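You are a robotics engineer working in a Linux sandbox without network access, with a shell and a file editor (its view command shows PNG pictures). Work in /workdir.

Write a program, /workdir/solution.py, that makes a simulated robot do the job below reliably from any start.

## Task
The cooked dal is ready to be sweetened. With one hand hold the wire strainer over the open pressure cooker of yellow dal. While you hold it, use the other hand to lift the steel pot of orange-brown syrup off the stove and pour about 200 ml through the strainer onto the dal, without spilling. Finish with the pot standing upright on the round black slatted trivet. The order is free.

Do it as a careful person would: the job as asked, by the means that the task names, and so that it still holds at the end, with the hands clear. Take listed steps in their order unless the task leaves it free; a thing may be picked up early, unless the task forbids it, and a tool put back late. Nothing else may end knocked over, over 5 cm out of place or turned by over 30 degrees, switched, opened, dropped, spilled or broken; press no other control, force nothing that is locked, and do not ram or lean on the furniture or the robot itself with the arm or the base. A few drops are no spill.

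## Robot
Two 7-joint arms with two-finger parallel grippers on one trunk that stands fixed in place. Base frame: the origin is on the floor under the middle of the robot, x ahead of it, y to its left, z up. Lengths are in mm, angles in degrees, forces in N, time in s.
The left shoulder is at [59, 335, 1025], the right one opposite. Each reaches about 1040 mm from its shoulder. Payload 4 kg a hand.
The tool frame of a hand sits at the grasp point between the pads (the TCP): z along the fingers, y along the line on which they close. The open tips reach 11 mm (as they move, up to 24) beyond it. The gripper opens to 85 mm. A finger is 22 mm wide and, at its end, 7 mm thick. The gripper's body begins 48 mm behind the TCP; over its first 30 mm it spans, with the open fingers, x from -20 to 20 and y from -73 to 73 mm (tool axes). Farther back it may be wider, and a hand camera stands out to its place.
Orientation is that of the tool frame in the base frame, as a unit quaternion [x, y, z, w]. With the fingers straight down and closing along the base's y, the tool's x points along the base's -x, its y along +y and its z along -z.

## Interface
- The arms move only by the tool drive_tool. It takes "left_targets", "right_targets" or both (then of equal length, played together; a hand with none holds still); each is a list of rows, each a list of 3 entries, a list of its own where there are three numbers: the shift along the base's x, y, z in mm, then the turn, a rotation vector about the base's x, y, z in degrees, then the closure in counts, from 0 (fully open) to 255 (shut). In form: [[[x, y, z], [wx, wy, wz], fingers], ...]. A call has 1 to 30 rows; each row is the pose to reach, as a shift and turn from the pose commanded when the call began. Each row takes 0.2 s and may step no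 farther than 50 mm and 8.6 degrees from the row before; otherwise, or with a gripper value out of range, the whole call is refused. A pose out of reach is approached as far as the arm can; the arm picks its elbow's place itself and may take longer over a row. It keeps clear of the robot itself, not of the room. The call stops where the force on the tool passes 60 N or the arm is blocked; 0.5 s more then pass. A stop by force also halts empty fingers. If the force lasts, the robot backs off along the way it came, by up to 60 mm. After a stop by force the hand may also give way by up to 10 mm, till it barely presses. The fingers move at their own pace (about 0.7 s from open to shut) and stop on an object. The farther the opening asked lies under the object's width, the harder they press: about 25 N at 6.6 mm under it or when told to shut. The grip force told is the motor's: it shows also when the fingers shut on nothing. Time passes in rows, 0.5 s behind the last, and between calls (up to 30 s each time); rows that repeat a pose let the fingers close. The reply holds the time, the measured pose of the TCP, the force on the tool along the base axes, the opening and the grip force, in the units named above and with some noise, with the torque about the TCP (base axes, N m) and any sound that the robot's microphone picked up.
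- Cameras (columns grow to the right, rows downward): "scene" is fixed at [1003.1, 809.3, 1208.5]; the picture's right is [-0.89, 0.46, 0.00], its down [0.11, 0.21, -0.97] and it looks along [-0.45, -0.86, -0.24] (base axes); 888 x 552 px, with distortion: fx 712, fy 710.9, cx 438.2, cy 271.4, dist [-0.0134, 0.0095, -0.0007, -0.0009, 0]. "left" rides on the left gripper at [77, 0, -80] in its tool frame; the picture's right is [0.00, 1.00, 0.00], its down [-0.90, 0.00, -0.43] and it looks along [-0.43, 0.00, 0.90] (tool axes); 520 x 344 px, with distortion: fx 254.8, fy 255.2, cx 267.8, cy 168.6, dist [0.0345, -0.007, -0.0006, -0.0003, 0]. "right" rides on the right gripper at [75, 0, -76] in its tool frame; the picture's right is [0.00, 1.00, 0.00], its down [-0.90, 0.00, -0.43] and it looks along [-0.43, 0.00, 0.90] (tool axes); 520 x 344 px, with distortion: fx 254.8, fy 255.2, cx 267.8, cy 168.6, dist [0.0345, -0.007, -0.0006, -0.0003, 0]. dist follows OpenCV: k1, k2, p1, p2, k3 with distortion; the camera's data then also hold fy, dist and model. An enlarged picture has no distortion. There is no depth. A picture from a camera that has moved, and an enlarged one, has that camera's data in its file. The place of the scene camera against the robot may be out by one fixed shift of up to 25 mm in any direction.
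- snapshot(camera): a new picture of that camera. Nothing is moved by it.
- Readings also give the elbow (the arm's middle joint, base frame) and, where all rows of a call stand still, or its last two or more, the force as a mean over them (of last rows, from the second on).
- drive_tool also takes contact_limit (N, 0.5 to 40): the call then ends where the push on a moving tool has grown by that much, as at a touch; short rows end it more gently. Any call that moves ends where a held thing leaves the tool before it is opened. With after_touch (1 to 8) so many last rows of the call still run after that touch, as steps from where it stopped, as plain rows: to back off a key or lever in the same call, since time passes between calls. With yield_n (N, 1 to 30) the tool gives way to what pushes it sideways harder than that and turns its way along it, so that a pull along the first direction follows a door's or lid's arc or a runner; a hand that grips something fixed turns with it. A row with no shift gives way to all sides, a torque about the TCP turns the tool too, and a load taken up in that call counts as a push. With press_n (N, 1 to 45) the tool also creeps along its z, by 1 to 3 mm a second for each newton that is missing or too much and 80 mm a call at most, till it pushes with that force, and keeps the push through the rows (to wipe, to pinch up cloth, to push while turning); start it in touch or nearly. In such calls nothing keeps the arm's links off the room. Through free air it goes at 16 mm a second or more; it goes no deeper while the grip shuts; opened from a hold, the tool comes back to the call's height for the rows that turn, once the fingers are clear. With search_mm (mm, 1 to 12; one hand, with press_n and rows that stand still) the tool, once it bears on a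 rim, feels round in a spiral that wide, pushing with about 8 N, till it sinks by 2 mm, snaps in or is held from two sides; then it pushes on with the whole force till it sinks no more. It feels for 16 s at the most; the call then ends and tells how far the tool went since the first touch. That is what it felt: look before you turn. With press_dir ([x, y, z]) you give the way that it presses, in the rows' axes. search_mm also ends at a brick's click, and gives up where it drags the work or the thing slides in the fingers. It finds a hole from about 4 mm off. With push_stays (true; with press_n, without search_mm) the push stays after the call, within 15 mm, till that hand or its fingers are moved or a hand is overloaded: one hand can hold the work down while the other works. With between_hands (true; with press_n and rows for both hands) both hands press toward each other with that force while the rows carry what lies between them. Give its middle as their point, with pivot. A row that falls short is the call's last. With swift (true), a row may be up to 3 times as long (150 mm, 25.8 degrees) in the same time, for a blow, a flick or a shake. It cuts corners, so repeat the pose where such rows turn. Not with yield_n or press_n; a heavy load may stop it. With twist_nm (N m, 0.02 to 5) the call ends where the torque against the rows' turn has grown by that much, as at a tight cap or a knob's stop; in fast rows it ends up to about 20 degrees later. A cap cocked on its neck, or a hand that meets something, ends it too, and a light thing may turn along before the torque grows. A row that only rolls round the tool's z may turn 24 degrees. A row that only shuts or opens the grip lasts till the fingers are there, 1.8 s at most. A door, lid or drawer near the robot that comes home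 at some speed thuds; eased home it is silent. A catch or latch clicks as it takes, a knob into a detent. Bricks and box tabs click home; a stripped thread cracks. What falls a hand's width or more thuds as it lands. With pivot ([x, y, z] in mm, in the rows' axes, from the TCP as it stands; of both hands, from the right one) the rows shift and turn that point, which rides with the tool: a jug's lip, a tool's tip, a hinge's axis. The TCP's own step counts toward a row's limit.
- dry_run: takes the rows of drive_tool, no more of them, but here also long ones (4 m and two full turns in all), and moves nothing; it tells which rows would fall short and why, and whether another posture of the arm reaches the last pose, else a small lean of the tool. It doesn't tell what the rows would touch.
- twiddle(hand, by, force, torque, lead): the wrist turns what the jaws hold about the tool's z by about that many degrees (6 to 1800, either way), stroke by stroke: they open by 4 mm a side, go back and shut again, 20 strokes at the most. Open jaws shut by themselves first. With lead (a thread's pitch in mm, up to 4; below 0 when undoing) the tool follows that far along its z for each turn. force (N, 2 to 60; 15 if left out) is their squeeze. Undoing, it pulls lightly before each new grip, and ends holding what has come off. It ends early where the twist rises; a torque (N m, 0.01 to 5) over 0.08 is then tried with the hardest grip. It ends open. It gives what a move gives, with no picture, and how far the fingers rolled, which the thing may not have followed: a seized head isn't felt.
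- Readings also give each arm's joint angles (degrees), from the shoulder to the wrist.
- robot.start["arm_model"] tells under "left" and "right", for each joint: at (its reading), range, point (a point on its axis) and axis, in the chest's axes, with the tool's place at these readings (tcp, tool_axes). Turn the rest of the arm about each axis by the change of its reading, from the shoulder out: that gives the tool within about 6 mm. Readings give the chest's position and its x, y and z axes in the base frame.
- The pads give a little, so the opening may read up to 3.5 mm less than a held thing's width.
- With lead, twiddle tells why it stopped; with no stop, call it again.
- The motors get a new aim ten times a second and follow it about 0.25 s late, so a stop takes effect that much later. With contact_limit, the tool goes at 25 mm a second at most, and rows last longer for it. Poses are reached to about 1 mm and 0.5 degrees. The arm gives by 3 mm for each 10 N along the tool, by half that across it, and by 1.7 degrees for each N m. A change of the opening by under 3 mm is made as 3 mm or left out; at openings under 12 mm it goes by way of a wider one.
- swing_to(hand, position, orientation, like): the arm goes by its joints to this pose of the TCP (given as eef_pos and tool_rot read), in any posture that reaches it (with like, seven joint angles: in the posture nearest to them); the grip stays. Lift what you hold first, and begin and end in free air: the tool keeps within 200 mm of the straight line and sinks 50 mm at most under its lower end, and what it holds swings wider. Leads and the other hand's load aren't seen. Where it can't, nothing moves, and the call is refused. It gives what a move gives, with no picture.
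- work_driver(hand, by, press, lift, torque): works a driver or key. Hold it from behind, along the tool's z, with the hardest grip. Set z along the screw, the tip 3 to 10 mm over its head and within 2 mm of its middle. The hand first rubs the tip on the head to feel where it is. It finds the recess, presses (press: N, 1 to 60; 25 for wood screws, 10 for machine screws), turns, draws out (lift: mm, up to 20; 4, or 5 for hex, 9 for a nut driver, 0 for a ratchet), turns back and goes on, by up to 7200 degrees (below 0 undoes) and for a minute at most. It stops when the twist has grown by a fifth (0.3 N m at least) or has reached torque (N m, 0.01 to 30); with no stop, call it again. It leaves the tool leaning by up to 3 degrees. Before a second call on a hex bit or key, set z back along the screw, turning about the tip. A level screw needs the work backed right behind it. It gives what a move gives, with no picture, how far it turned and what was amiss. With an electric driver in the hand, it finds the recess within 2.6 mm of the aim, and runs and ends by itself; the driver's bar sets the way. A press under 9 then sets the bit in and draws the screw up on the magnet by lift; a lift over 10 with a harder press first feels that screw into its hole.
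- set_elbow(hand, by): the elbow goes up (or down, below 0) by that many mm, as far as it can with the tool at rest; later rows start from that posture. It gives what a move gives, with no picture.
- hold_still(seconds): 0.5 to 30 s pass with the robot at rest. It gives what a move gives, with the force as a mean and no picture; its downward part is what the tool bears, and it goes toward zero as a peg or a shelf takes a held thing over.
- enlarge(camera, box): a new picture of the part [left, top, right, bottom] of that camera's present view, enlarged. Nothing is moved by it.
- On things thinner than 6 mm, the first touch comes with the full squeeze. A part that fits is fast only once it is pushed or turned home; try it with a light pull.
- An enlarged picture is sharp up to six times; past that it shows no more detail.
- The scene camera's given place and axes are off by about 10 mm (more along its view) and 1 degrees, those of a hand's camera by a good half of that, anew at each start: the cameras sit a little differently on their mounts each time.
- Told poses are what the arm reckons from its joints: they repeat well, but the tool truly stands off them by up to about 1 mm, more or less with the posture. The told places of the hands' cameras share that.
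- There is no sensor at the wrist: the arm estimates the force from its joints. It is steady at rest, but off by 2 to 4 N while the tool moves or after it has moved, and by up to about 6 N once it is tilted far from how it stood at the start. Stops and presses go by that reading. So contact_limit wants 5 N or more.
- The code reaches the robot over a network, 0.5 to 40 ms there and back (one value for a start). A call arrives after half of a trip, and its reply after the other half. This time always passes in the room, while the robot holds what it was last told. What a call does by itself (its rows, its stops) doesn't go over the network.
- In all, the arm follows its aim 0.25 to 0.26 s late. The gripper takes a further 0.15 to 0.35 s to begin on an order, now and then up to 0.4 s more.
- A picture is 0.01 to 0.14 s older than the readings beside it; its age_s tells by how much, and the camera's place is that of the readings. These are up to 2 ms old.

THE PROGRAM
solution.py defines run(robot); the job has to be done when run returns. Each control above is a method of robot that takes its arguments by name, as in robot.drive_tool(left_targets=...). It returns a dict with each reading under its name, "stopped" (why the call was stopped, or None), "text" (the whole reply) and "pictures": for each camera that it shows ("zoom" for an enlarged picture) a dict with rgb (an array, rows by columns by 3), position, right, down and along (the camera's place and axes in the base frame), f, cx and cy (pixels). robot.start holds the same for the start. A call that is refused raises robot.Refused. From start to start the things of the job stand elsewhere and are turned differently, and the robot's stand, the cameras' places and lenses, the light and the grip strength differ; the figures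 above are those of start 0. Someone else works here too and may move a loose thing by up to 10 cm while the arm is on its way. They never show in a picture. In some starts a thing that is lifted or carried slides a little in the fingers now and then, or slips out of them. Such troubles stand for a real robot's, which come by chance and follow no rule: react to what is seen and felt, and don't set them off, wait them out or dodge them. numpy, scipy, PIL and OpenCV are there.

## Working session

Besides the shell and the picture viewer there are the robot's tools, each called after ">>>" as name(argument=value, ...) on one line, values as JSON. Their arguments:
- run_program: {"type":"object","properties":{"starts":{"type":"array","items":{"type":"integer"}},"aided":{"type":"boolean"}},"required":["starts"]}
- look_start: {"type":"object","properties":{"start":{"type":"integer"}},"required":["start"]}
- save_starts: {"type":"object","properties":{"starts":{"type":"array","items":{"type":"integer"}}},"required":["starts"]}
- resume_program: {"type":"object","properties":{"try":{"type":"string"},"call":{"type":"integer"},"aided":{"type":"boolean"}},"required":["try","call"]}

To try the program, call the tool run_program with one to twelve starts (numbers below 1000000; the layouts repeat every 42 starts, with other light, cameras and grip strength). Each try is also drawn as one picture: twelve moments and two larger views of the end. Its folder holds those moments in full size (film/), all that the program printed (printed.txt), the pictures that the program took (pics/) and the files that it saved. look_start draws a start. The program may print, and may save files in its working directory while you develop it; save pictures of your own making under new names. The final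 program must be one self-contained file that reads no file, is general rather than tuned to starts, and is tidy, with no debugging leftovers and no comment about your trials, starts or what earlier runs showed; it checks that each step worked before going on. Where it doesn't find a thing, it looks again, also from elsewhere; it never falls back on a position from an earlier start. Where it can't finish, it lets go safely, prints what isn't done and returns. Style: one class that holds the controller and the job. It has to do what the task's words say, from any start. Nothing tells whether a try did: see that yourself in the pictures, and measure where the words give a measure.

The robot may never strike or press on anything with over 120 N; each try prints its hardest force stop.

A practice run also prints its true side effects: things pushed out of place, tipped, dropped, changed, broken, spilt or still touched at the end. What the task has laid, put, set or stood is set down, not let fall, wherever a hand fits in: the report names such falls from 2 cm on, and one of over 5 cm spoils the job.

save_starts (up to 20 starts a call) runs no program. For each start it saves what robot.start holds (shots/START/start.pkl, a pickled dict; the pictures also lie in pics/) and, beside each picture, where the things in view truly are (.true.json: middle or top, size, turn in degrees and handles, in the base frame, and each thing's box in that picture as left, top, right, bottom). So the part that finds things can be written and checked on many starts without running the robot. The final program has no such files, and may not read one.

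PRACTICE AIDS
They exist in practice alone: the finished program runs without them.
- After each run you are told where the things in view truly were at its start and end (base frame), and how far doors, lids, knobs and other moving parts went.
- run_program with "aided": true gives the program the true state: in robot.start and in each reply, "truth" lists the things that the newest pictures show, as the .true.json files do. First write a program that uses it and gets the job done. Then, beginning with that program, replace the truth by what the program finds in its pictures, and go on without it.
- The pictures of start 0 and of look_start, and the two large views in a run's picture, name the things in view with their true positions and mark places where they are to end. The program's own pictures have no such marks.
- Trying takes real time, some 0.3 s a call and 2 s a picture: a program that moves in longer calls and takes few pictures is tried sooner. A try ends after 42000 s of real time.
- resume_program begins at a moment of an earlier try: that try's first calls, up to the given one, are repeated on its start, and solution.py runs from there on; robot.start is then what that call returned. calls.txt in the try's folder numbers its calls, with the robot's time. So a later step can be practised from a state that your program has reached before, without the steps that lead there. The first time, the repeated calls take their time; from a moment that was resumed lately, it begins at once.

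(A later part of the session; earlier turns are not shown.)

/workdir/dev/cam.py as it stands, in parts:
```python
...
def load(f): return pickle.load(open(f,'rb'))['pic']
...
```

View /workdir/runs/020_start0/film.png

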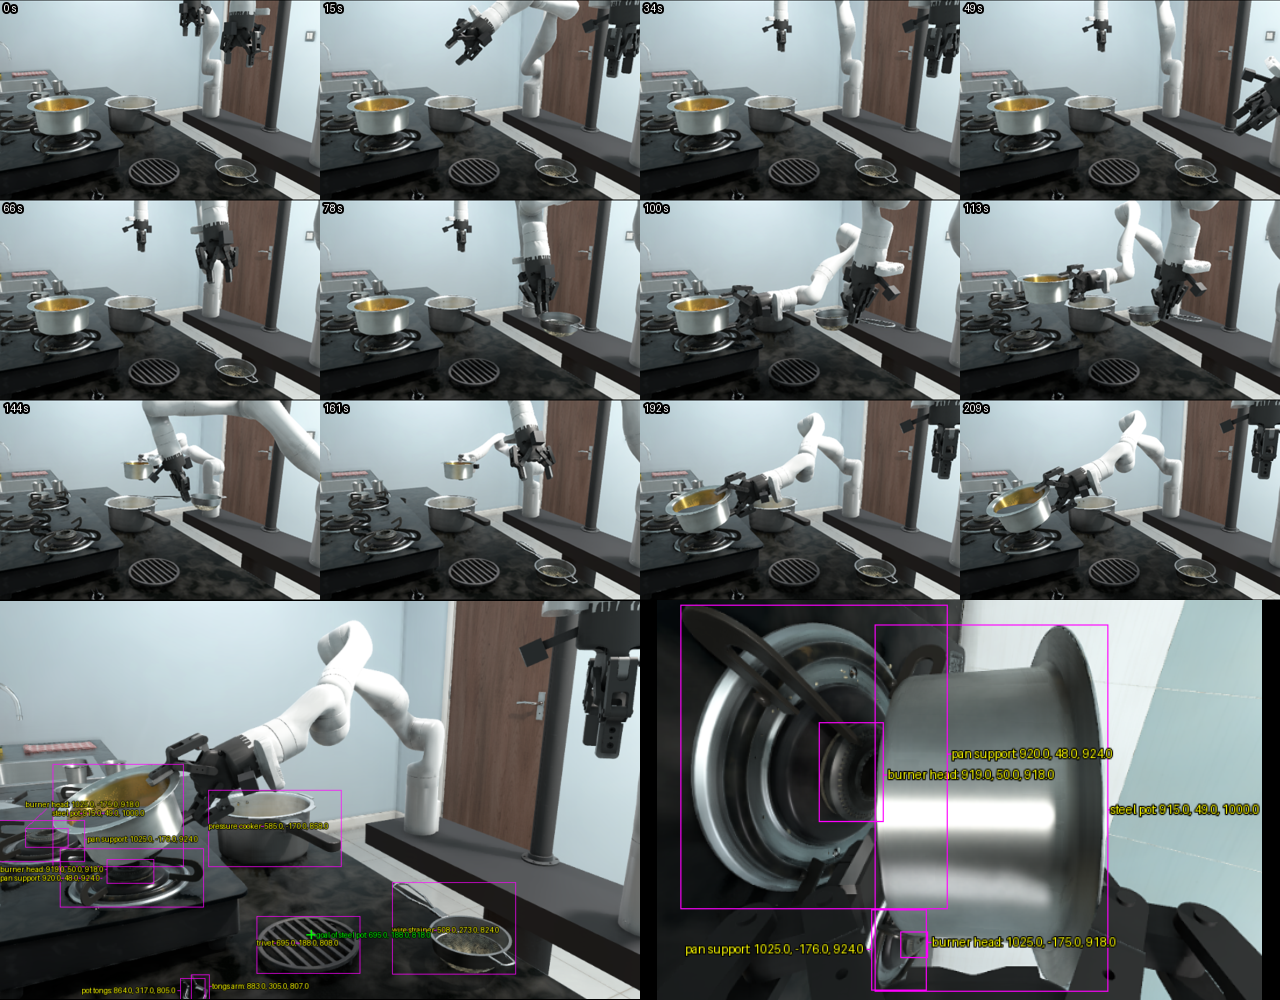

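```bash
cd /workdir && cat > dev/tr.sh <<'E'
#!/bin/bash
# tr.sh run from to [hand]: compact trace
awk -v a=$2 -v b=$3 -v h=${4:-.} '$1>=a && $1<=b && ($2=="drive"||$2=="set_e"||$2=="swing") && $3~h' runs/$1/trace.txt | sed -E 's/ drive / /; s/>drive//; s/ [a-z0-9_<>]*>([a-z_]+>[a-z_]+>[a-z_]+) / \1 /; s/stopped in row/ST/; s/; the commanded.*//; s/\((right|left) hand\): the arm was//; s/ +/ /g; s/\.[0-9]( |\])/\1/g; s/pass_by>move/pm/; s/\[ /[/g' | cut -c1-170
E
for s in 39 8; do echo == $s; grep -a -E "TROUBLE|MARK|plan" runs/020_start$s/log.txt | cut -c1-130 | head -12; done; dev/tr.sh 020_start39 43 92 r; echo; dev/tr.sh 020_start8 55 125 r
```

```text
== 39
[32 t62 r124] MARK 032_survey
[42 t77 r154] MARK 042_take_strainer
[42 t77 r154] plan heading 60 handle 100
[54 t106 r221] MARK 054_clamp_pot
[54 t106 r221] plan heading 60 handle 100
[62 t126 r758] MARK 062_line_up
[83 t160 r852] MARK 083_return_strainer
[90 t173 r1245] TROUBLE clear_hands>f>return_pot>lower_onto>move>drive the right arm was stopped in row 3 (right hand): the arm wa
[92 t175 r1261] TROUBLE clear_hands>f>return_pot>carry_over>lift_to>pass_by>move>drive the right arm was stopped in row 5 (right h
[94 t177 r1271] TROUBLE clear_hands>f>return_pot>carry_over>lift_to>pass_by>move>drive the right arm was stopped in row 5 (right h
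[96 t179 r1285] TROUBLE clear_hands>f>return_pot>carry_over>lift_to>pass_by>move>drive the right arm was stopped in row 5 (right h
[98 t181 r1336] TROUBLE clear_hands>f>return_pot>carry_over>lift_to>pass_by>move>drive the right arm was stopped in row 5 (right h
== 8
[32 t60 r121] MARK 032_survey
[45 t80 r162] TROUBLE f>take_strainer>l2>lift_off the strainer turned in the fingers
[68 t121 r236] MARK 068_take_strainer
[68 t121 r236] plan heading 50 handle 110
[79 t142 r300] MARK 079_clamp_pot
[79 t142 r300] plan heading 50 handle 110
[83 t149 r552] TROUBLE f>line_up>stand_back>carry_over>travel>pass_by>move the right arm cannot get to [ 468. -486. 1028.]
[83 t149 r552] plan heading 50 handle 110
[90 t164 r887] MARK 090_line_up
[110 t190 r969] MARK 110_return_strainer
[121 t219 r1370] MARK 121_return_pot
[140 t252 r1582] MARK 140_pinch_pot
46 r take>pm n19 t95 real8 p[792 36 1089] q[56 50 31 86 134 36 -77] w85 g0 F[-0 1 -0] 
47 r clamp_pot>take>move n8 t97 real5 p[793 35 986] q[53 60 27 87 138 47 -86] w85 g0 F[0 1 -0] 
49 r clamp_pot>take>move n3 t98 real2 p[810 38 982] q[52 62 27 83 136 45 -84] w85 g0 F[-0 -0 -2] 
50 r clamp_pot>take>feel_toward n6 t101 real5 p[856 43. 982] q[49 65 28 73 136 38 -82] w85 g0 F[-0 1 -2] 
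52 r clamp_pot>take>set_fingers n4 t104 real8 p[856 43 981] q[49 65 28 73 136 37 -82] w72 g22 F[-0 0 -4. ] 
53 r f>clamp_pot>l2>lift_off n6 t106 real5 p[856 43. 1006] q[49 62 28 74 135 36 -80] w72 g22 F[-0 0 -12] 
56 r lift_to>pm n4 t108 real5 p[856 42 1030] q[49 60 28 73 135 35 -78] w72 g22 F[-0 0 -10] 
57 r travel>pm n27 t119 real428 p[485 -444 1032] q[-92 70 -69 101 153 -59 26] w71 g21 F[1. 1 -10. ] 
65 r sweeten>dry>move n6 t127 real4 p[521 -381 1017] q[-85 72 -70 106 150 -47 29] w71 g21 F[0 1 -9] 
69 r lift_to>pm n4 t130 real5 p[521 -382 1029] q[-85 71 -71 106 149 -48 28] w71 g21 F[-0 0 -9] 
70 r travel>pm n6 t132 real5 p[485 -444 1030] q[-91 70 -68 101 153 -59 26] w71 g21 F[-0 0 -10] 
86 r travel>pm n27 t168 real183 p[858 44. 1027] q[7 83 -81 70 168 69 -5] w72 g22 F[-0 0 -9] 
88 r return_pot>lower_onto>move n5 t170 real119 p[860 43 986. ] q[8 83 -69 70 170 69 -17] w72 g22 F[-0 0 -9] 
89 r return_pot>lower_onto>move n2 t171 real58 p[859 44 983] q[9 81 -65 70 168 68 -21] w72 g22 F[-0 0 -9] 
90 r return_pot>lower_onto>move n3 t172 real17 p[861 43 983] q[10 78 -60 70 165 67 -25] w73 g22 F[0 -0 -9] ST 3 blocked
92 r lift_to>pm n5 t174 real13 p[860 43 988] q[11 75 -57 70 159 64 -24] w73 g21 F[-0 0 -9] ST 5 blocked

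71 r take>pm n19 t131 real9 p[794 -62 1088] q[30 42 2 97 150 51 -72] w85 g0 F[-1 -1 4] 
72 r clamp_pot>take>move n8 t133 real6 p[794 -63 983] q[29 54 0 98 154 63 -78] w85 g0 F[-1 -0 5. ] 
74 r clamp_pot>take>move n3 t134 real3 p[812 -60 984. ] q[29 55 2 94 154 59 -78] w85 g0 F[-2. -0 4] 
75 r clamp_pot>take>feel_toward n6 t136 real6 p[856 -55 981] q[27 58 2 85 154 53 -76] w85 g0 F[-1 -0 4] 
77 r clamp_pot>take>set_fingers n4 t139 real10 p[856 -54 980] q[27 58 2 85 155 52 -76] w72 g27 F[-0 -0 5] 
78 r f>clamp_pot>l2>lift_off n6 t142 real8 p[857 -55 1006] q[27 55 1 85 154 51 -75] w72 g28 F[-1. -1 -5] 
80 r lift_to>pm n4 t143 real4 p[857 -55 1028] q[27 53 1 85 154 49 -74] w72 g27 F[-1 -0 -5. ] 
81 r travel>pm n26 t146 real74 p[789 -129 1030] q[-4 50 -31 106 175 61 -64] w72 g27 F[-1 0 -4] 
82 r travel>pm n22 t148 real117 p[783 -135 1029] q[-22 68 -66 107 175 64 -31] w72 g27 F[-0 -1 -4] 
83 r travel>pm n22 t149 real55 p[778 -141 1030] q[-26 78 -78 108 175 65 -15] w72 g27 F[-2 0 -3] 
85 r travel>pm n21 t157 real247 p[468 -486 1028] q[-101 72 -71 106 152 -53 27] w72 g27 F[0 -0 -5. ] 
93 r sweeten>dry>move n6 t165 real4 p[516 -428 1013] q[-93 78 -73 110 149 -40 32] w72 g27 F[-1 0. -4] 
97 r lift_to>pm n4 t167 real9 p[516 -428 1029] q[-93 76 -74 110 148 -40 31] w72 g27 F[-0 -0 -5] 
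98 r travel>pm n6 t169 real5 p[468 -483 1028] q[-101 74 -71 106 152 -53 28] w72 g27 F[0 -0 -3] 
113 r travel>pm n26 t200 real302 p[859 -54. 1028] q[8 60 -34 84 -21 -60 131] w72 g27 F[-1 -1 -5] 
115 r return_pot>lower_onto>move n5 t201 real16 p[860 -54 992] q[8 64 -33 83 -19 -62 129] w72 g27 F[-1 -0 -3] 
116 r return_pot>lower_onto>feel_toward n7 t204 real8 p[860 -53 980] q[9 65 -32 83 -18 -64 128] w72 g27 F[-2 -0 1] ST 7 (right hand): the force on the tool changed by as 
117 r return_pot>let_go>set_fingers n4 t207 real35 p[859 -52 979] q[9 65 -32 83 -18 -64 128] w85 g0 F[-1. -0 4] 
118 r let_go>pm n8 t209 real7 p[794 -58 980. ] q[9 61 -33 96 -20 -74 125] w85 g0 F[-1 0 5] 
119 set_e r let_go>pass_by>raise_elbow n0 t211 real3 p[794 -58 980] q[21 56 -12 97 -24 -68 110] w85 g0 F[-0 -0 3] 
120 r lift_to>pm n4 t212 real5 p[794 -59 1089. ] q[21 44 -13 96 -30 -56 117] w85 g0 F[-0 -0 3] 
121 r rise>pm n11 t219 real15 p[646. -100 1147] q[24 41 12 29 -9 99 77] w85 g0 F[0 0 1] 
122 r calibrate>pm n23 t224 real10 p[694 -40 1152] q[68 41 61 62 -5 56 -95] w85 g0 F[-1 -0 2] 
123 set_e r calibrate>pass_by>raise_elbow n0 t226 real5 p[693 -40 1151] q[52 34 23 61 28 59 -114] w85 g0 F[-0 0 2] 
125 r calibrate>pm n8 t229 real5 p[770 -114 1154. ] q[-24 38 -55 81 19 14 -44] w85 g0 F[-1 -0 1] 
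```

```bash
cd /workdir && cat dev/kin.py; python3 - <<'E'
import pickle,numpy as np
np.set_printoptions(precision=2,suppress=True,linewidth=200)
st=pickle.load(open('/workdir/shots/0/start.pkl','rb'))
for h in ('left','right'):
    for k,v in st['arm_model'][h].items(): print(h,k,np.array(v).tolist())
E
grep -l "Nm\|torque" dev/*.py
```

```text
import numpy as np, pickle
from scipy.spatial.transform import Rotation as Rot
def fk(m,q,chest=np.array([0,0,1024.8])):
    R=np.eye(3); t=np.zeros(3); pts=[]; axs=[]
    for a,p,at,x in zip(m['axis'],m['point'],m['at'],q):
        a=np.array(a);p=np.array(p); pts.append(R@p+t+chest); axs.append(R@a)
        r=Rot.from_rotvec(a/np.linalg.norm(a)*np.radians(x-at)).as_matrix()
        t=t+R@(p-r@p); R=R@r
    return R@np.array(m['tcp'])+t+chest, R@np.array(m['tool_axes']).T, np.array(pts), np.array(axs)
if __name__=='__main__':
    m=pickle.load(open('shots/0/start.pkl','rb'))['arm_model']['right']
    for q in ([27.6,62.3,27.5,19.8,-28.7,65.2,-82.9],[24.3,67.8,27.8,4.3,-28.7,75.2,-87.4],[30.5,51.3,28.2,32.2,-27.8,65.0,-79.9]):
        p,R,pts,_=fk(m,q); print(p.round(1),R[:,2].round(3),np.linalg.norm(pts[5]-pts[1]),np.linalg.norm(p-pts[5]))
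left at [-7.73, 9.8, -32.47, 82.82, 5.21, 88.92, 155.49]
left range [[-175.0, 175.0], [-126.0, 126.0], [-175.0, 175.0], [2.0, 145.0], [-175.0, 175.0], [-117.0, 117.0], [-175.0, 175.0]]
left point [[60.0, 330.0, -128.4], [59.3, 335.3, 0.0], [93.9, 346.5, 207.3], [126.8, 345.5, 415.2], [313.8, 253.4, 411.7], [410.2, 209.4, 409.7], [410.0, 209.2, 242.2]]
left axis [[0.0, 0.0, -1.0], [-0.1344, 0.9909, 0.0], [0.1687, 0.0229, 0.9854], [0.4108, 0.9071, -0.0914], [0.91, -0.4141, -0.0194], [0.4141, 0.9102, -0.0006], [-0.0008, -0.0003, -1.0]]
left slides [False, False, False, False, False, False, False]
left tcp [409.8, 209.1, 100.2]
left tool_axes [[-1.0, -0.0008, 0.0008], [-0.0008, 1.0, -0.0003], [-0.0008, -0.0003, -1.0]]
right at [30.7, 6.73, -3.92, 69.07, 0.49, 104.25, 145.52]
right range [[-175.0, 175.0], [-126.0, 126.0], [-175.0, 175.0], [2.0, 145.0], [-175.0, 175.0], [-117.0, 117.0], [-175.0, 175.0]]
right point [[60.0, -330.0, -128.4], [62.7, -334.6, 0.0], [87.2, -327.5, 208.9], [104.8, -309.7, 417.9], [267.8, -190.1, 469.1], [352.3, -131.8, 495.1], [352.2, -131.8, 327.7]]
right axis [[0.0, 0.0, 1.0], [-0.5105, 0.8599, 0.0], [-0.1008, -0.0599, -0.9931], [-0.5677, 0.8232, 0.008], [-0.7992, -0.5487, -0.2455], [-0.5659, 0.8245, -0.0004], [0.0004, 0.0007, 1.0]]
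right slides [False, False, False, False, False, False, False]
right tcp [352.1, -131.9, 185.6]
right tool_axes [[-1.0, 0.0003, 0.0004], [0.0003, 1.0, -0.0007], [-0.0004, -0.0007, -1.0]]
dev/base.py
```

```bash
cd /workdir && for s in 25 34; do echo == $s; grep -a -E "TROUBLE|MARK|plan|cook" runs/020_start$s/log.txt | cut -c1-150 | uniq -f4 | head -24; done; dev/tr.sh 020_start25 43 75; echo; dev/tr.sh 020_start34 56 100
```

```text
== 25
[17 t32 r59] find | cook err [ 0.8 -0.6  0.6] yaw -0 tilt 0.0/0
[31 t60 r117] MARK 031_survey
[40 t74 r144] MARK 040_take_strainer
[40 t74 r144] plan heading 70 handle 80
[52 t103 r209] MARK 052_clamp_pot
[52 t103 r209] plan heading 70 handle 80
[61 t120 r778] still True 0.61 | cook err [0.8 1.5 1.2] yaw -0 tilt 0.0/0
[62 t122 r787] MARK 062_line_up
[83 t154 r874] MARK 083_return_strainer
[94 t180 r1239] MARK 094_return_pot
[113 t214 r1366] MARK 113_pinch_pot
[117 t219 r1623] TROUBLE f>set_pot_down>carry_over>lift_to>pass_by>move>drive the left arm was stopped in row 4 (left hand): the arm was blocked (hand
[146 t244 r1798] TROUBLE f>set_pot_down>carry_over>lift_to>pass_by>move>drive the left arm was stopped in row 5 (left hand): the arm was blocked (hand
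[166 t268 r2415] MARK fail
== 34
[17 t33 r62] find | cook err [-0.3 -2.9 -0. ] yaw 0 tilt 0.0/0
[32 t62 r124] MARK 032_survey
[40 t76 r151] TROUBLE f>take_strainer>take the strainer was not between the fingers
[64 t120 r250] MARK 064_take_strainer
[64 t120 r250] plan heading 40 handle 90
[75 t143 r323] MARK 075_clamp_pot
[75 t143 r323] plan heading 40 handle 90
[80 t153 r481] TROUBLE f>line_up>stand_back>carry_over>travel>pass_by>move the right arm cannot get to [ 374. -467. 1030.]
[80 t153 r482] plan heading 40 handle 90
[86 t164 r953] still False 0.25 | cook err [  0.8 157.2 -17. ] yaw -1 tilt 0.0/4
[88 t168 r1171] TROUBLE f>line_up cannot see the cooker under the strainer
[88 t168 r1171] plan heading 40 handle 80
[93 t172 r1218] still False 0.31 | cook err [  0.  149.4  -0. ] yaw -3 tilt 0.0/0
[94 t175 r1229] TROUBLE f>line_up>pass_by>move>drive>check_loads the strainer slipped out of the fingers
[117 t215 r1385] MARK 117_take_strainer
[117 t215 r1385] plan heading 50 handle 100
[124 t223 r1417] still False 0.26 | cook err [  0.  149.4  -0. ] yaw -3 tilt 0.0/0
[126 t225 r1428] TROUBLE f>line_up the cooker is no longer where it was
[126 t225 r1429] plan heading 60 handle 130
[133 t235 r1473] still True 0.54 | cook err [-1.7  1.   0.5] yaw -4 tilt 0.0/0
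[134 t237 r1482] MARK 134_line_up
[155 t261 r1590] MARK 155_return_strainer
[167 t293 r1795] MARK 167_return_pot
[184 t324 r1895] MARK fail
43 l travel>pm n16 t86 real10 p[564 246 999] q[19 30 14 76 -5 75 -85] w13 g37 F[-0 0 -0] 
44 r take>pm n19 t91 real9 p[744 -13 1089] q[47 41 15 101 142 50 -76] w85 g0 F[-2. -1 -0] 
45 r clamp_pot>take>move n8 t94 real4 p[744 -13 983] q[46 54 13 102 144 62 -85] w85 g0 F[0 -1 0] 
47 r clamp_pot>take>move n3 t95 real2 p[762 -11 983] q[44 54 13 98 145 59 -83] w85 g0 F[0 -1 -0] 
48 r clamp_pot>take>feel_toward n6 t97 real5 p[805 -5 981] q[42 57 14 90 145 53 -82] w85 g0 F[-1. 0 -0] 
50 r clamp_pot>take>set_fingers n4 t100 real5 p[805 -5 980] q[42 57 14 90 145 53 -82] w72 g35 F[-1 -0 -0] 
51 r f>clamp_pot>l2>lift_off n6 t102 real5 p[805 -4 1005] q[42 54 14 90 145 51 -80] w72 g35 F[0 -3 -8] 
53 l travel>pm n4 t104 real3 p[564 225 998] q[21 30 14 75 -5 76 -88] w13 g36 F[-0 0 -1] 
54 r lift_to>pm n4 t105 real4 p[805 -5 1028] q[42 52 14 90 144 49 -78] w72 g35 F[-1 -0 -9] 
55 r travel>pm n23 t107 real30 p[742 -74 1030] q[24 44 3 112 175 63 -90] w72 g36 F[-1 -0 -8] 
56 r travel>pm n19 t111 real162 p[734 -83 1031] q[-21 72 -73 113 175 68 -23] w72 g35 F[0 -0 -8] 
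57 r travel>pm n19 t116 real247 p[468 -372 1030] q[-86 70 -70 105 154 -59 26] w72 g35 F[-0 -1. -7] 
60 l line_up>pm n15 t120 real106 p[564 -73 999] q[42 53 12 32 -9 97 -116] w13 g36 F[0 0 0] 
62 l f>line_up>move n6 t122 real9 p[564 -73 949] q[43 52 12 42 -9 87 -115] w13 g36 F[-0 0. -0] 
65 r sweeten>dry>move n6 t124 real5 p[494 -303 1015] q[-78 72 -70 110 151 -47 29] w72 g35 F[-2 -1 -6] 
69 r lift_to>pm n4 t126 real3 p[494 -303 1030] q[-79 71 -72 110 150 -48 28] w72 g35 F[-1. 0 -8. ] 
70 r travel>pm n6 t128 real4 p[468 -372 1029] q[-86 71 -69 104 154 -60 26] w72 g35 F[-1 -1 -7] 
72 l lift_to>pm n6 t129 real4 p[562 -72 1008] q[42 52 12 32 -9 97 -116] w13 g36 F[-1 0 -1] 
73 l travel>pm n30 t136 real14 p[495. 17 1008] q[29 33 -12 69 7 78 -8] w13 g36 F[-0 -0 -0] 
74 l travel>pm n16 t140 real9 p[461. 63 1008] q[17 27 -26 81 12 74 46] w13 g36 F[-1. 0. -0] 

56 l take>pm n6 t109 real4 p[460 -23 1088] q[58 10 30 98 -29 45 -136] w55 g0 F[-0 0 1] 
57 l take_strainer>take>move n11 t112 real5 p[460 -23 889] q[39 26 8 118 -77 18 -83] w55 g0 F[1 0. 3] 
59 l take_strainer>take>move n4 t114 real1 p[468 -34. 873] q[38 30 6 116 -81 17 -79] w55 g0 F[-0 1 2] 
60 l take_strainer>take>feel_toward n6 t116 real5 p[480 -55 836] q[38 36 3 113 -95 15 -66] w55 g0 F[-0 0 2] 
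62 l take_strainer>take>set_fingers n4 t118 real5 p[479 -55 836] q[38 36 3 114 -97 14 -65] w13 g19 F[-0 0 2. ] 
63 l f>take_strainer>l2>lift_off n5 t120 real3 p[480. -55 856] q[38 34 4 113 -84 14 -78] w14 g19 F[-0 0 -0] 
65 l lift_to>pm n9 t122 real7 p[480 -53 999] q[57 20 29 103 -43 35 -124] w14 g19 F[-0 2 0] 
66 l travel>pm n16 t126 real11 p[554 262 998] q[5 32 27 83 -44 84 -59] w14 g19 F[-0 -1 0] 
67 r take>pm n19 t132 real14 p[745 -15 1088] q[44 41 12 101 142 51 -74] w85 g0 F[0 1 1] 
68 r clamp_pot>take>move n8 t134 real8 p[744 -13 983] q[44 53 11 102 144 62 -82] w85 g0 F[-1 0 1] 
70 r clamp_pot>take>move n3 t136 real2 p[762 -10 982] q[43 54 11 98 145 60 -81] w85 g0 F[-0 1 -0] 
71 r clamp_pot>take>feel_toward n6 t138 real7 p[806. -5 980] q[41 57 12 90 145 54 -80] w85 g0 F[-1 1 -0] 
73 r clamp_pot>take>set_fingers n4 t140 real7 p[806 -5 980] q[40 57 12 89 145 53 -80] w71 g19 F[-0 0 0] 
74 r f>clamp_pot>l2>lift_off n6 t143 real8 p[806 -5 1004] q[40 54 11 90 145 52 -78] w71 g19 F[0 1 -10] 
76 l travel>pm n4 t144 real3 p[554 244 999] q[8 32 27 84 -44 82 -62] w14 g19 F[-0 0 1] 
77 r lift_to>pm n4 t146 real3 p[806 -6. 1030] q[40 52 12 90 144 50 -76] w71 g20 F[-0 1 -12] 
78 r travel>pm n29 t150 real120 p[686 -133 1030] q[0 44 -26 125 176 76 -71] w71 g19 F[-0 0 -7] 
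79 r travel>pm n22 t151 real22 p[679 -139 1031] q[-20 59 -59 126 175 79 -42] w71 g19 F[0 0 -7] 
80 r travel>pm n22 t152 real9 p[673 -147 1032] q[-27 70 -74 127 175 80 -24] w71 g19 F[0 1 -8] 
81 l travel>pm n8 t154 real20 p[555 123 998] q[20 31 24 85 -46 74 -73] w14 g19 F[-0 1 1] 
82 r travel>pm n21 t160 real196 p[374 -466 1030] q[-121 74 -74 125 152 -43 32] w73 g18 F[0 0 -9] 
85 l line_up>pm n17 t164 real237 p[555 -235 997] q[44 48 19 56 -53 63 -104] w14 g19 F[-0 5 -1. ] 
87 l line_up>pm n11 t167 real215 p[555 -237 1150] q[31 40 4 66 -78 60 -83] w14 g19 F[-1 0 2] 
89 l travel>pm n9 t170 real30 p[568 -236 998] q[28 56 2 61 -78 67 -69] w14 g19 F[-1 0 4] 
92 l line_up>pm n4 t171 real8 p[569 -237 999] q[27 56 1 62 -79 67 -67] w14 g19 F[-0 0 2] 
94 l line_up>pm n9 t174 real10 p[569 -237 1148] q[28 49 4 50 -74 73 -87] w0 g14 F[-0 0 2] ST 9 (left hand): the held thing left the tool
95 l find>rise>set_fingers n1 t176 real5 p[569 -237 1148] q[28 49 4 50 -74 73 -87] w84 g0 F[-0 0 3. ] 
96 l find>pm n22 t181 real15 p[498 -183 1093] q[50 32 3 59 -3 63 2] w84 g0 F[0 0 2] 
98 l calibrate>pm n4 t183 real6 p[505 -105 1022] q[50 30 8 75 -2 55 -10] w84 g0 F[0 -1 1] 
100 l calibrate>pm n6 t185 real6 p[428 -169 978] q[94 44 39 77 18 55 -70] w84 g0 F[0 0 1] 
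```

View /workdir/runs/020_start34/film.png

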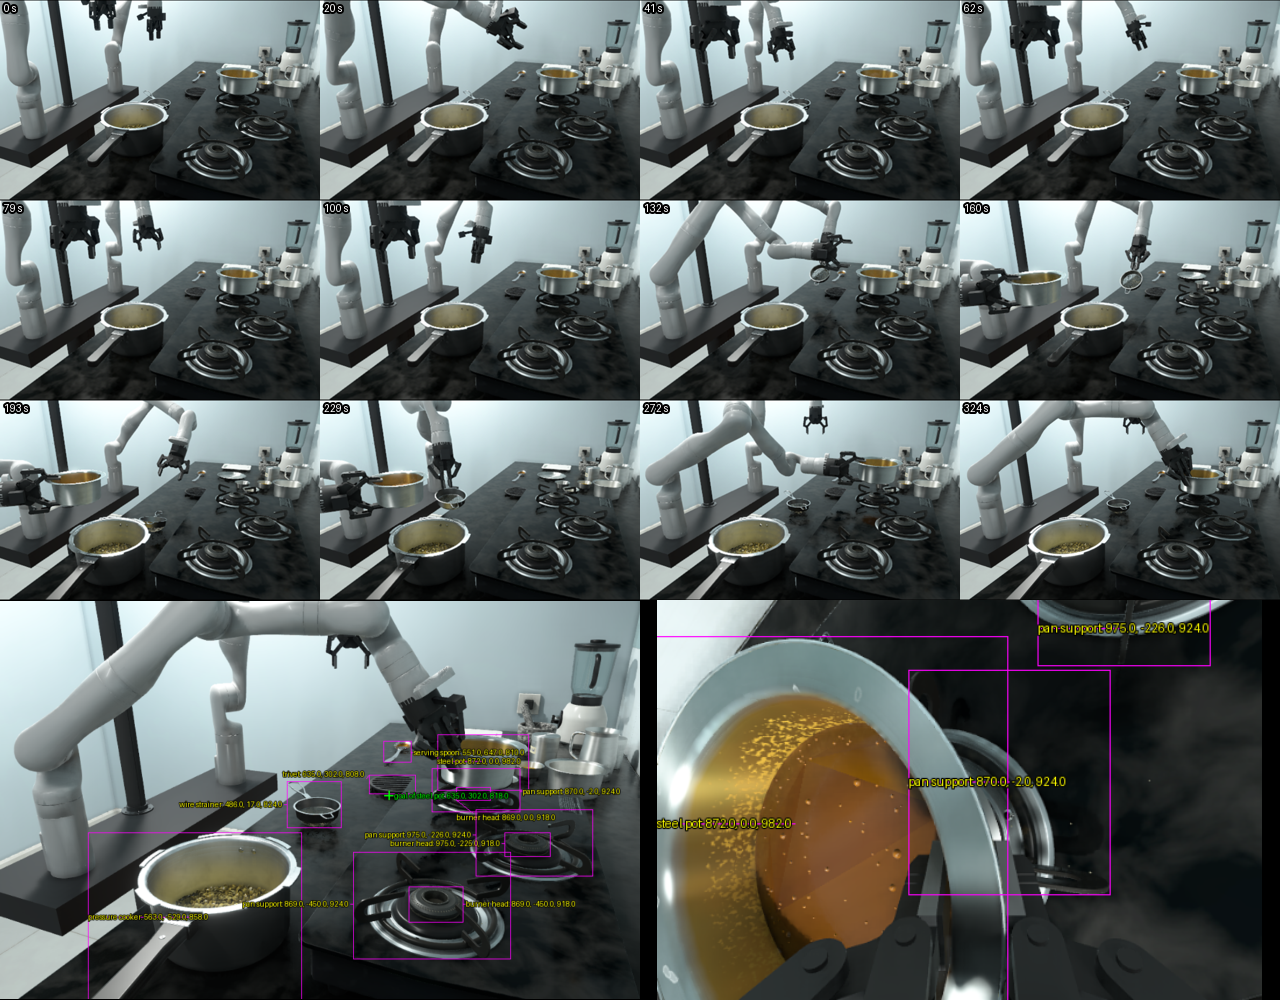

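```bash
cd /workdir && grep -a -E "seat.*stra" runs/020_start34/log.txt | cut -c1-150; for s in 8 3 12 20 25 33 39 77; do echo == $s; grep -a -E "seat.*stra" runs/020_start$s/log.txt | sed -E 's/^\[([0-9]+) .*seat q([-0-9.]+) slip\[ *[0-9.]+ +([0-9.]+) *\].* w([0-9.]+) g([0-9]+).*tilt (.*)/\1:q\2,s\3,t\6,g\5/' | tr '\n' ' '; echo; done; ls runs/020_start34/*.pkl | grep -a "_l_" | xargs -n1 basename | tr '\n' ' '
```

```text
[64 t120 r250] seat q0.98 slip[ 0.4 11.3] 16.1mm [ -0.1 -11.3] w14.1 g20 | stra err [0.1 0.4 5.3] yaw -1 tilt 2.6/0
[84 t160 r708] seat q0.43 slip[ 0.3 20.8] 13.1mm [ 0.1 -9.4] w14.1 g20 | stra err [ -0.3 -18.3 -90.8] yaw -1 tilt 9.3/40
[86 t164 r953] seat q0.88 slip[ 0.3 47.8] 37.5mm [ -0.1 -27. ] w14.1 g20 | stra err [   0.7  -17.7 -107.6] yaw 0 tilt 28.3/39
[91 t170 r1208] seat q0.86 slip[ 0.3 49.3] 2.1mm [ 0.  -1.5] w14.1 g19 | stra err [ -1.   -9.  -17.8] yaw -0 tilt 1.8/11
[93 t172 r1218] seat q0.89 slip[ 0.4 49.4] 0.4mm [-0.  -0.2] w14.1 g19 | stra err [ -2.2  -7.9 -12.9] yaw -1 tilt 0.4/9
[117 t215 r1385] seat q0.98 slip[0.3 0.7] 0.9mm [-0.1  0.7] w13.7 g20 | stra err [ -1.7   8.3 -19.6] yaw -0 tilt 14.8/14
[122 t221 r1411] seat q0.98 slip[0.5 0.6] 0.3mm [-0.  -0.1] w13.7 g20 | stra err [-0.2 -0.4 -1.5] yaw -0 tilt 0.1/1
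[124 t223 r1417] seat q0.98 slip[0.6 0.5] 0.3mm [-0.  -0.2] w13.7 g20 | stra err [ 0.4 -0.1 -1.1] yaw -0 tilt 0.1/1
[130 t231 r1457] seat q1.00 slip[0.6 9.9] 14.4mm [  0.  -10.3] w14.1 g20 | stra err [  1.7  -1.2 -35.5] yaw -0 tilt 10.2/10
[133 t235 r1473] seat q0.91 slip[ 0.7 10. ] 0.3mm [-0.1 -0.2] w14.1 g20 | stra err [ 0.4  2.2 -1.4] yaw 0 tilt 0.2/2
[136 t237 r1489] seat q0.89 slip[ 0.7 10.1] 0.1mm [-0.1 -0. ] w14.1 g20 | stra err [-0.3  1.8 -1.5] yaw -0 tilt 0.3/1
[139 t239 r1500] seat q0.82 slip[ 0.8 10.1] 0.2mm [-0.1 -0. ] w14.1 g20 | stra err [-1.   2.1 -1.3] yaw -0 tilt 0.5/1
[143 t242 r1515] seat q0.86 slip[ 0.8 10.2] 0.2mm [-0.  -0.1] w14.1 g20 | stra err [-0.8  2.  -1.2] yaw -0 tilt 0.6/1
[147 t249 r1543] seat q1.00 slip[ 0.9 10.3] 0.3mm [ 0.  -0.1] w14.1 g20 | stra err [-1.2  1.5 -2.5] yaw -0 tilt 0.2/2
[149 t251 r1554] seat q0.98 slip[ 0.8 10.4] 0.2mm [ 0.1 -0.1] w14.1 g20 | stra err [-0.9  2.  -2.4] yaw -0 tilt 0.2/2
== 8
42:q0.47,s13.3,t13.2/1,g29 68:q0.92,s0.3,t14.3/14,g29 87:q1.00,s0.3,t0.3/1,g29 89:q0.83,s0.,t0.2/1,g29 92:q0.85,s0.4,t0.1/1,g29 95:q0.83,s0.3,t0.2/1,g29 99:q0.85,s0.4,t0.2/1,g29 102:q0.90,s2.1,t2.7/3,g29 104:q0.92,s2.4,t0.2/0,g29 
== 3
41:q0.98,s0.6,t0.5/0,g39 58:q0.96,s0.7,t0.4/0,g38 60:q0.85,s3.1,t2.5/3,g39 63:q0.92,s5.9,t2.8/3,g39 66:q0.94,s6.1,t2.8/3,g38 70:q0.87,s6.8,t3.6/3,g38 73:q0.98,s10.9,t5.4/5,g39 75:q1.00,s10.9,t0.2/2,g39 
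== 12
63:q1.00,s1.1,t14.9/14,g42 79:q0.97,s1.1,t0.1/2,g42 81:q0.85,s0.8,t0.2/1,g42 84:q0.82,s0.9,t0.1/1,g42 87:q0.82,s1.,t0.1/1,g42 91:q0.85,s0.9,t0.0/1,g42 94:q1.00,s1.,t0.4/1,g41 96:q1.00,s1.,t0.1/1,g42 
== 20
41:q0.94,s0.1,t0.1/0,g36 65:q0.92,s0.7,t0.7/0,g37 82:q0.98,s0.7,t0.3/1,g37 84:q0.83,s0.7,t0.2/1,g37 87:q0.85,s0.4,t0.2/1,g37 90:q0.85,s0.4,t0.3/1,g37 94:q0.90,s0.9,t0.3/1,g37 97:q0.92,s6.5,t5.6/5,g37 99:q0.92,s6.5,t0.4/1,g36 
== 25
40:q0.88,s2.2,t2.2/0,g37 59:q1.00,s1.,t1.2/2,g37 61:q0.95,s0.8,t0.3/1,g37 64:q0.90,s0.9,t0.4/1,g37 67:q0.95,s0.9,t0.3/1,g37 71:q0.93,s0.7,t0.1/1,g37 75:q0.88,s0.5,t0.4/1,g36 77:q0.85,s0.4,t0.4/1,g37 
== 33
40:q0.95,s1.2,t1.4/0,g38 60:q0.95,s1.3,t0.3/2,g38 62:q0.90,s1.3,t0.2/2,g38 65:q0.85,s0.8,t0.9/1,g38 68:q0.82,s1.,t0.5/1,g38 72:q0.90,s2.2,t1.1/1,g38 77:q1.00,s1.8,t0.7/3,g38 79:q1.00,s1.6,t0.5/2,g38 
== 39
42:q0.94,s1.1,t1.0/0,g24 59:q0.98,s8.2,t9.4/10,g23 61:q0.87,s8.1,t0.6/2,g24 64:q0.88,s8.2,t0.3/1,g24 67:q0.90,s8.1,t0.3/1,g24 71:q0.92,s8.2,t0.4/1,g24 75:q0.94,s8.1,t0.0/2,g24 77:q0.98,s8.6,t0.5/2,g24 
== 77
42:q1.00,s0.4,t0.4/0,g28 62:q1.00,s3.9,t4.3/5,g27 64:q0.86,s6.3,t2.5/3,g28 67:q0.89,s6.3,t0.2/1,g28 70:q0.89,s6.5,t0.3/1,g29 74:q0.93,s6.6,t0.4/1,g28 77:q1.00,s6.8,t0.4/1,g28 79:q1.00,s6.5,t0.4/1,g28 
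v020_l_search.pkl v022_l_calibrate.pkl v024_l_calibrate.pkl v027_l_calibrate.pkl v029_l_calibrate.pkl v032_l_find.pkl v036_l_take.pkl v039_l_take.pkl v044_l_find.pkl v046_l_calibrate.pkl v048_l_calibrate.pkl v051_l_calibrate.pkl v053_l_calibrate.pkl v058_l_take.pkl v061_l_take.pkl v064_l_check_seat.pkl v084_l_check_seat.pkl v086_l_check_seat.pkl v088_l_line_up.pkl v091_l_check_seat.pkl v093_l_check_seat.pkl v097_l_find.pkl v099_l_calibrate.pkl v101_l_calibrate.pkl v104_l_calibrate.pkl v106_l_calibrate.pkl v111_l_take.pkl v114_l_take.pkl v117_l_check_seat.pkl v122_l_check_seat.pkl v124_l_check_seat.pkl v126_l_line_up.pkl v130_l_check_seat.pkl v133_l_check_seat.pkl v136_l_check_seat.pkl v139_l_check_seat.pkl v143_l_check_seat.pkl v147_l_check_seat.pkl v149_l_check_seat.pkl 
```

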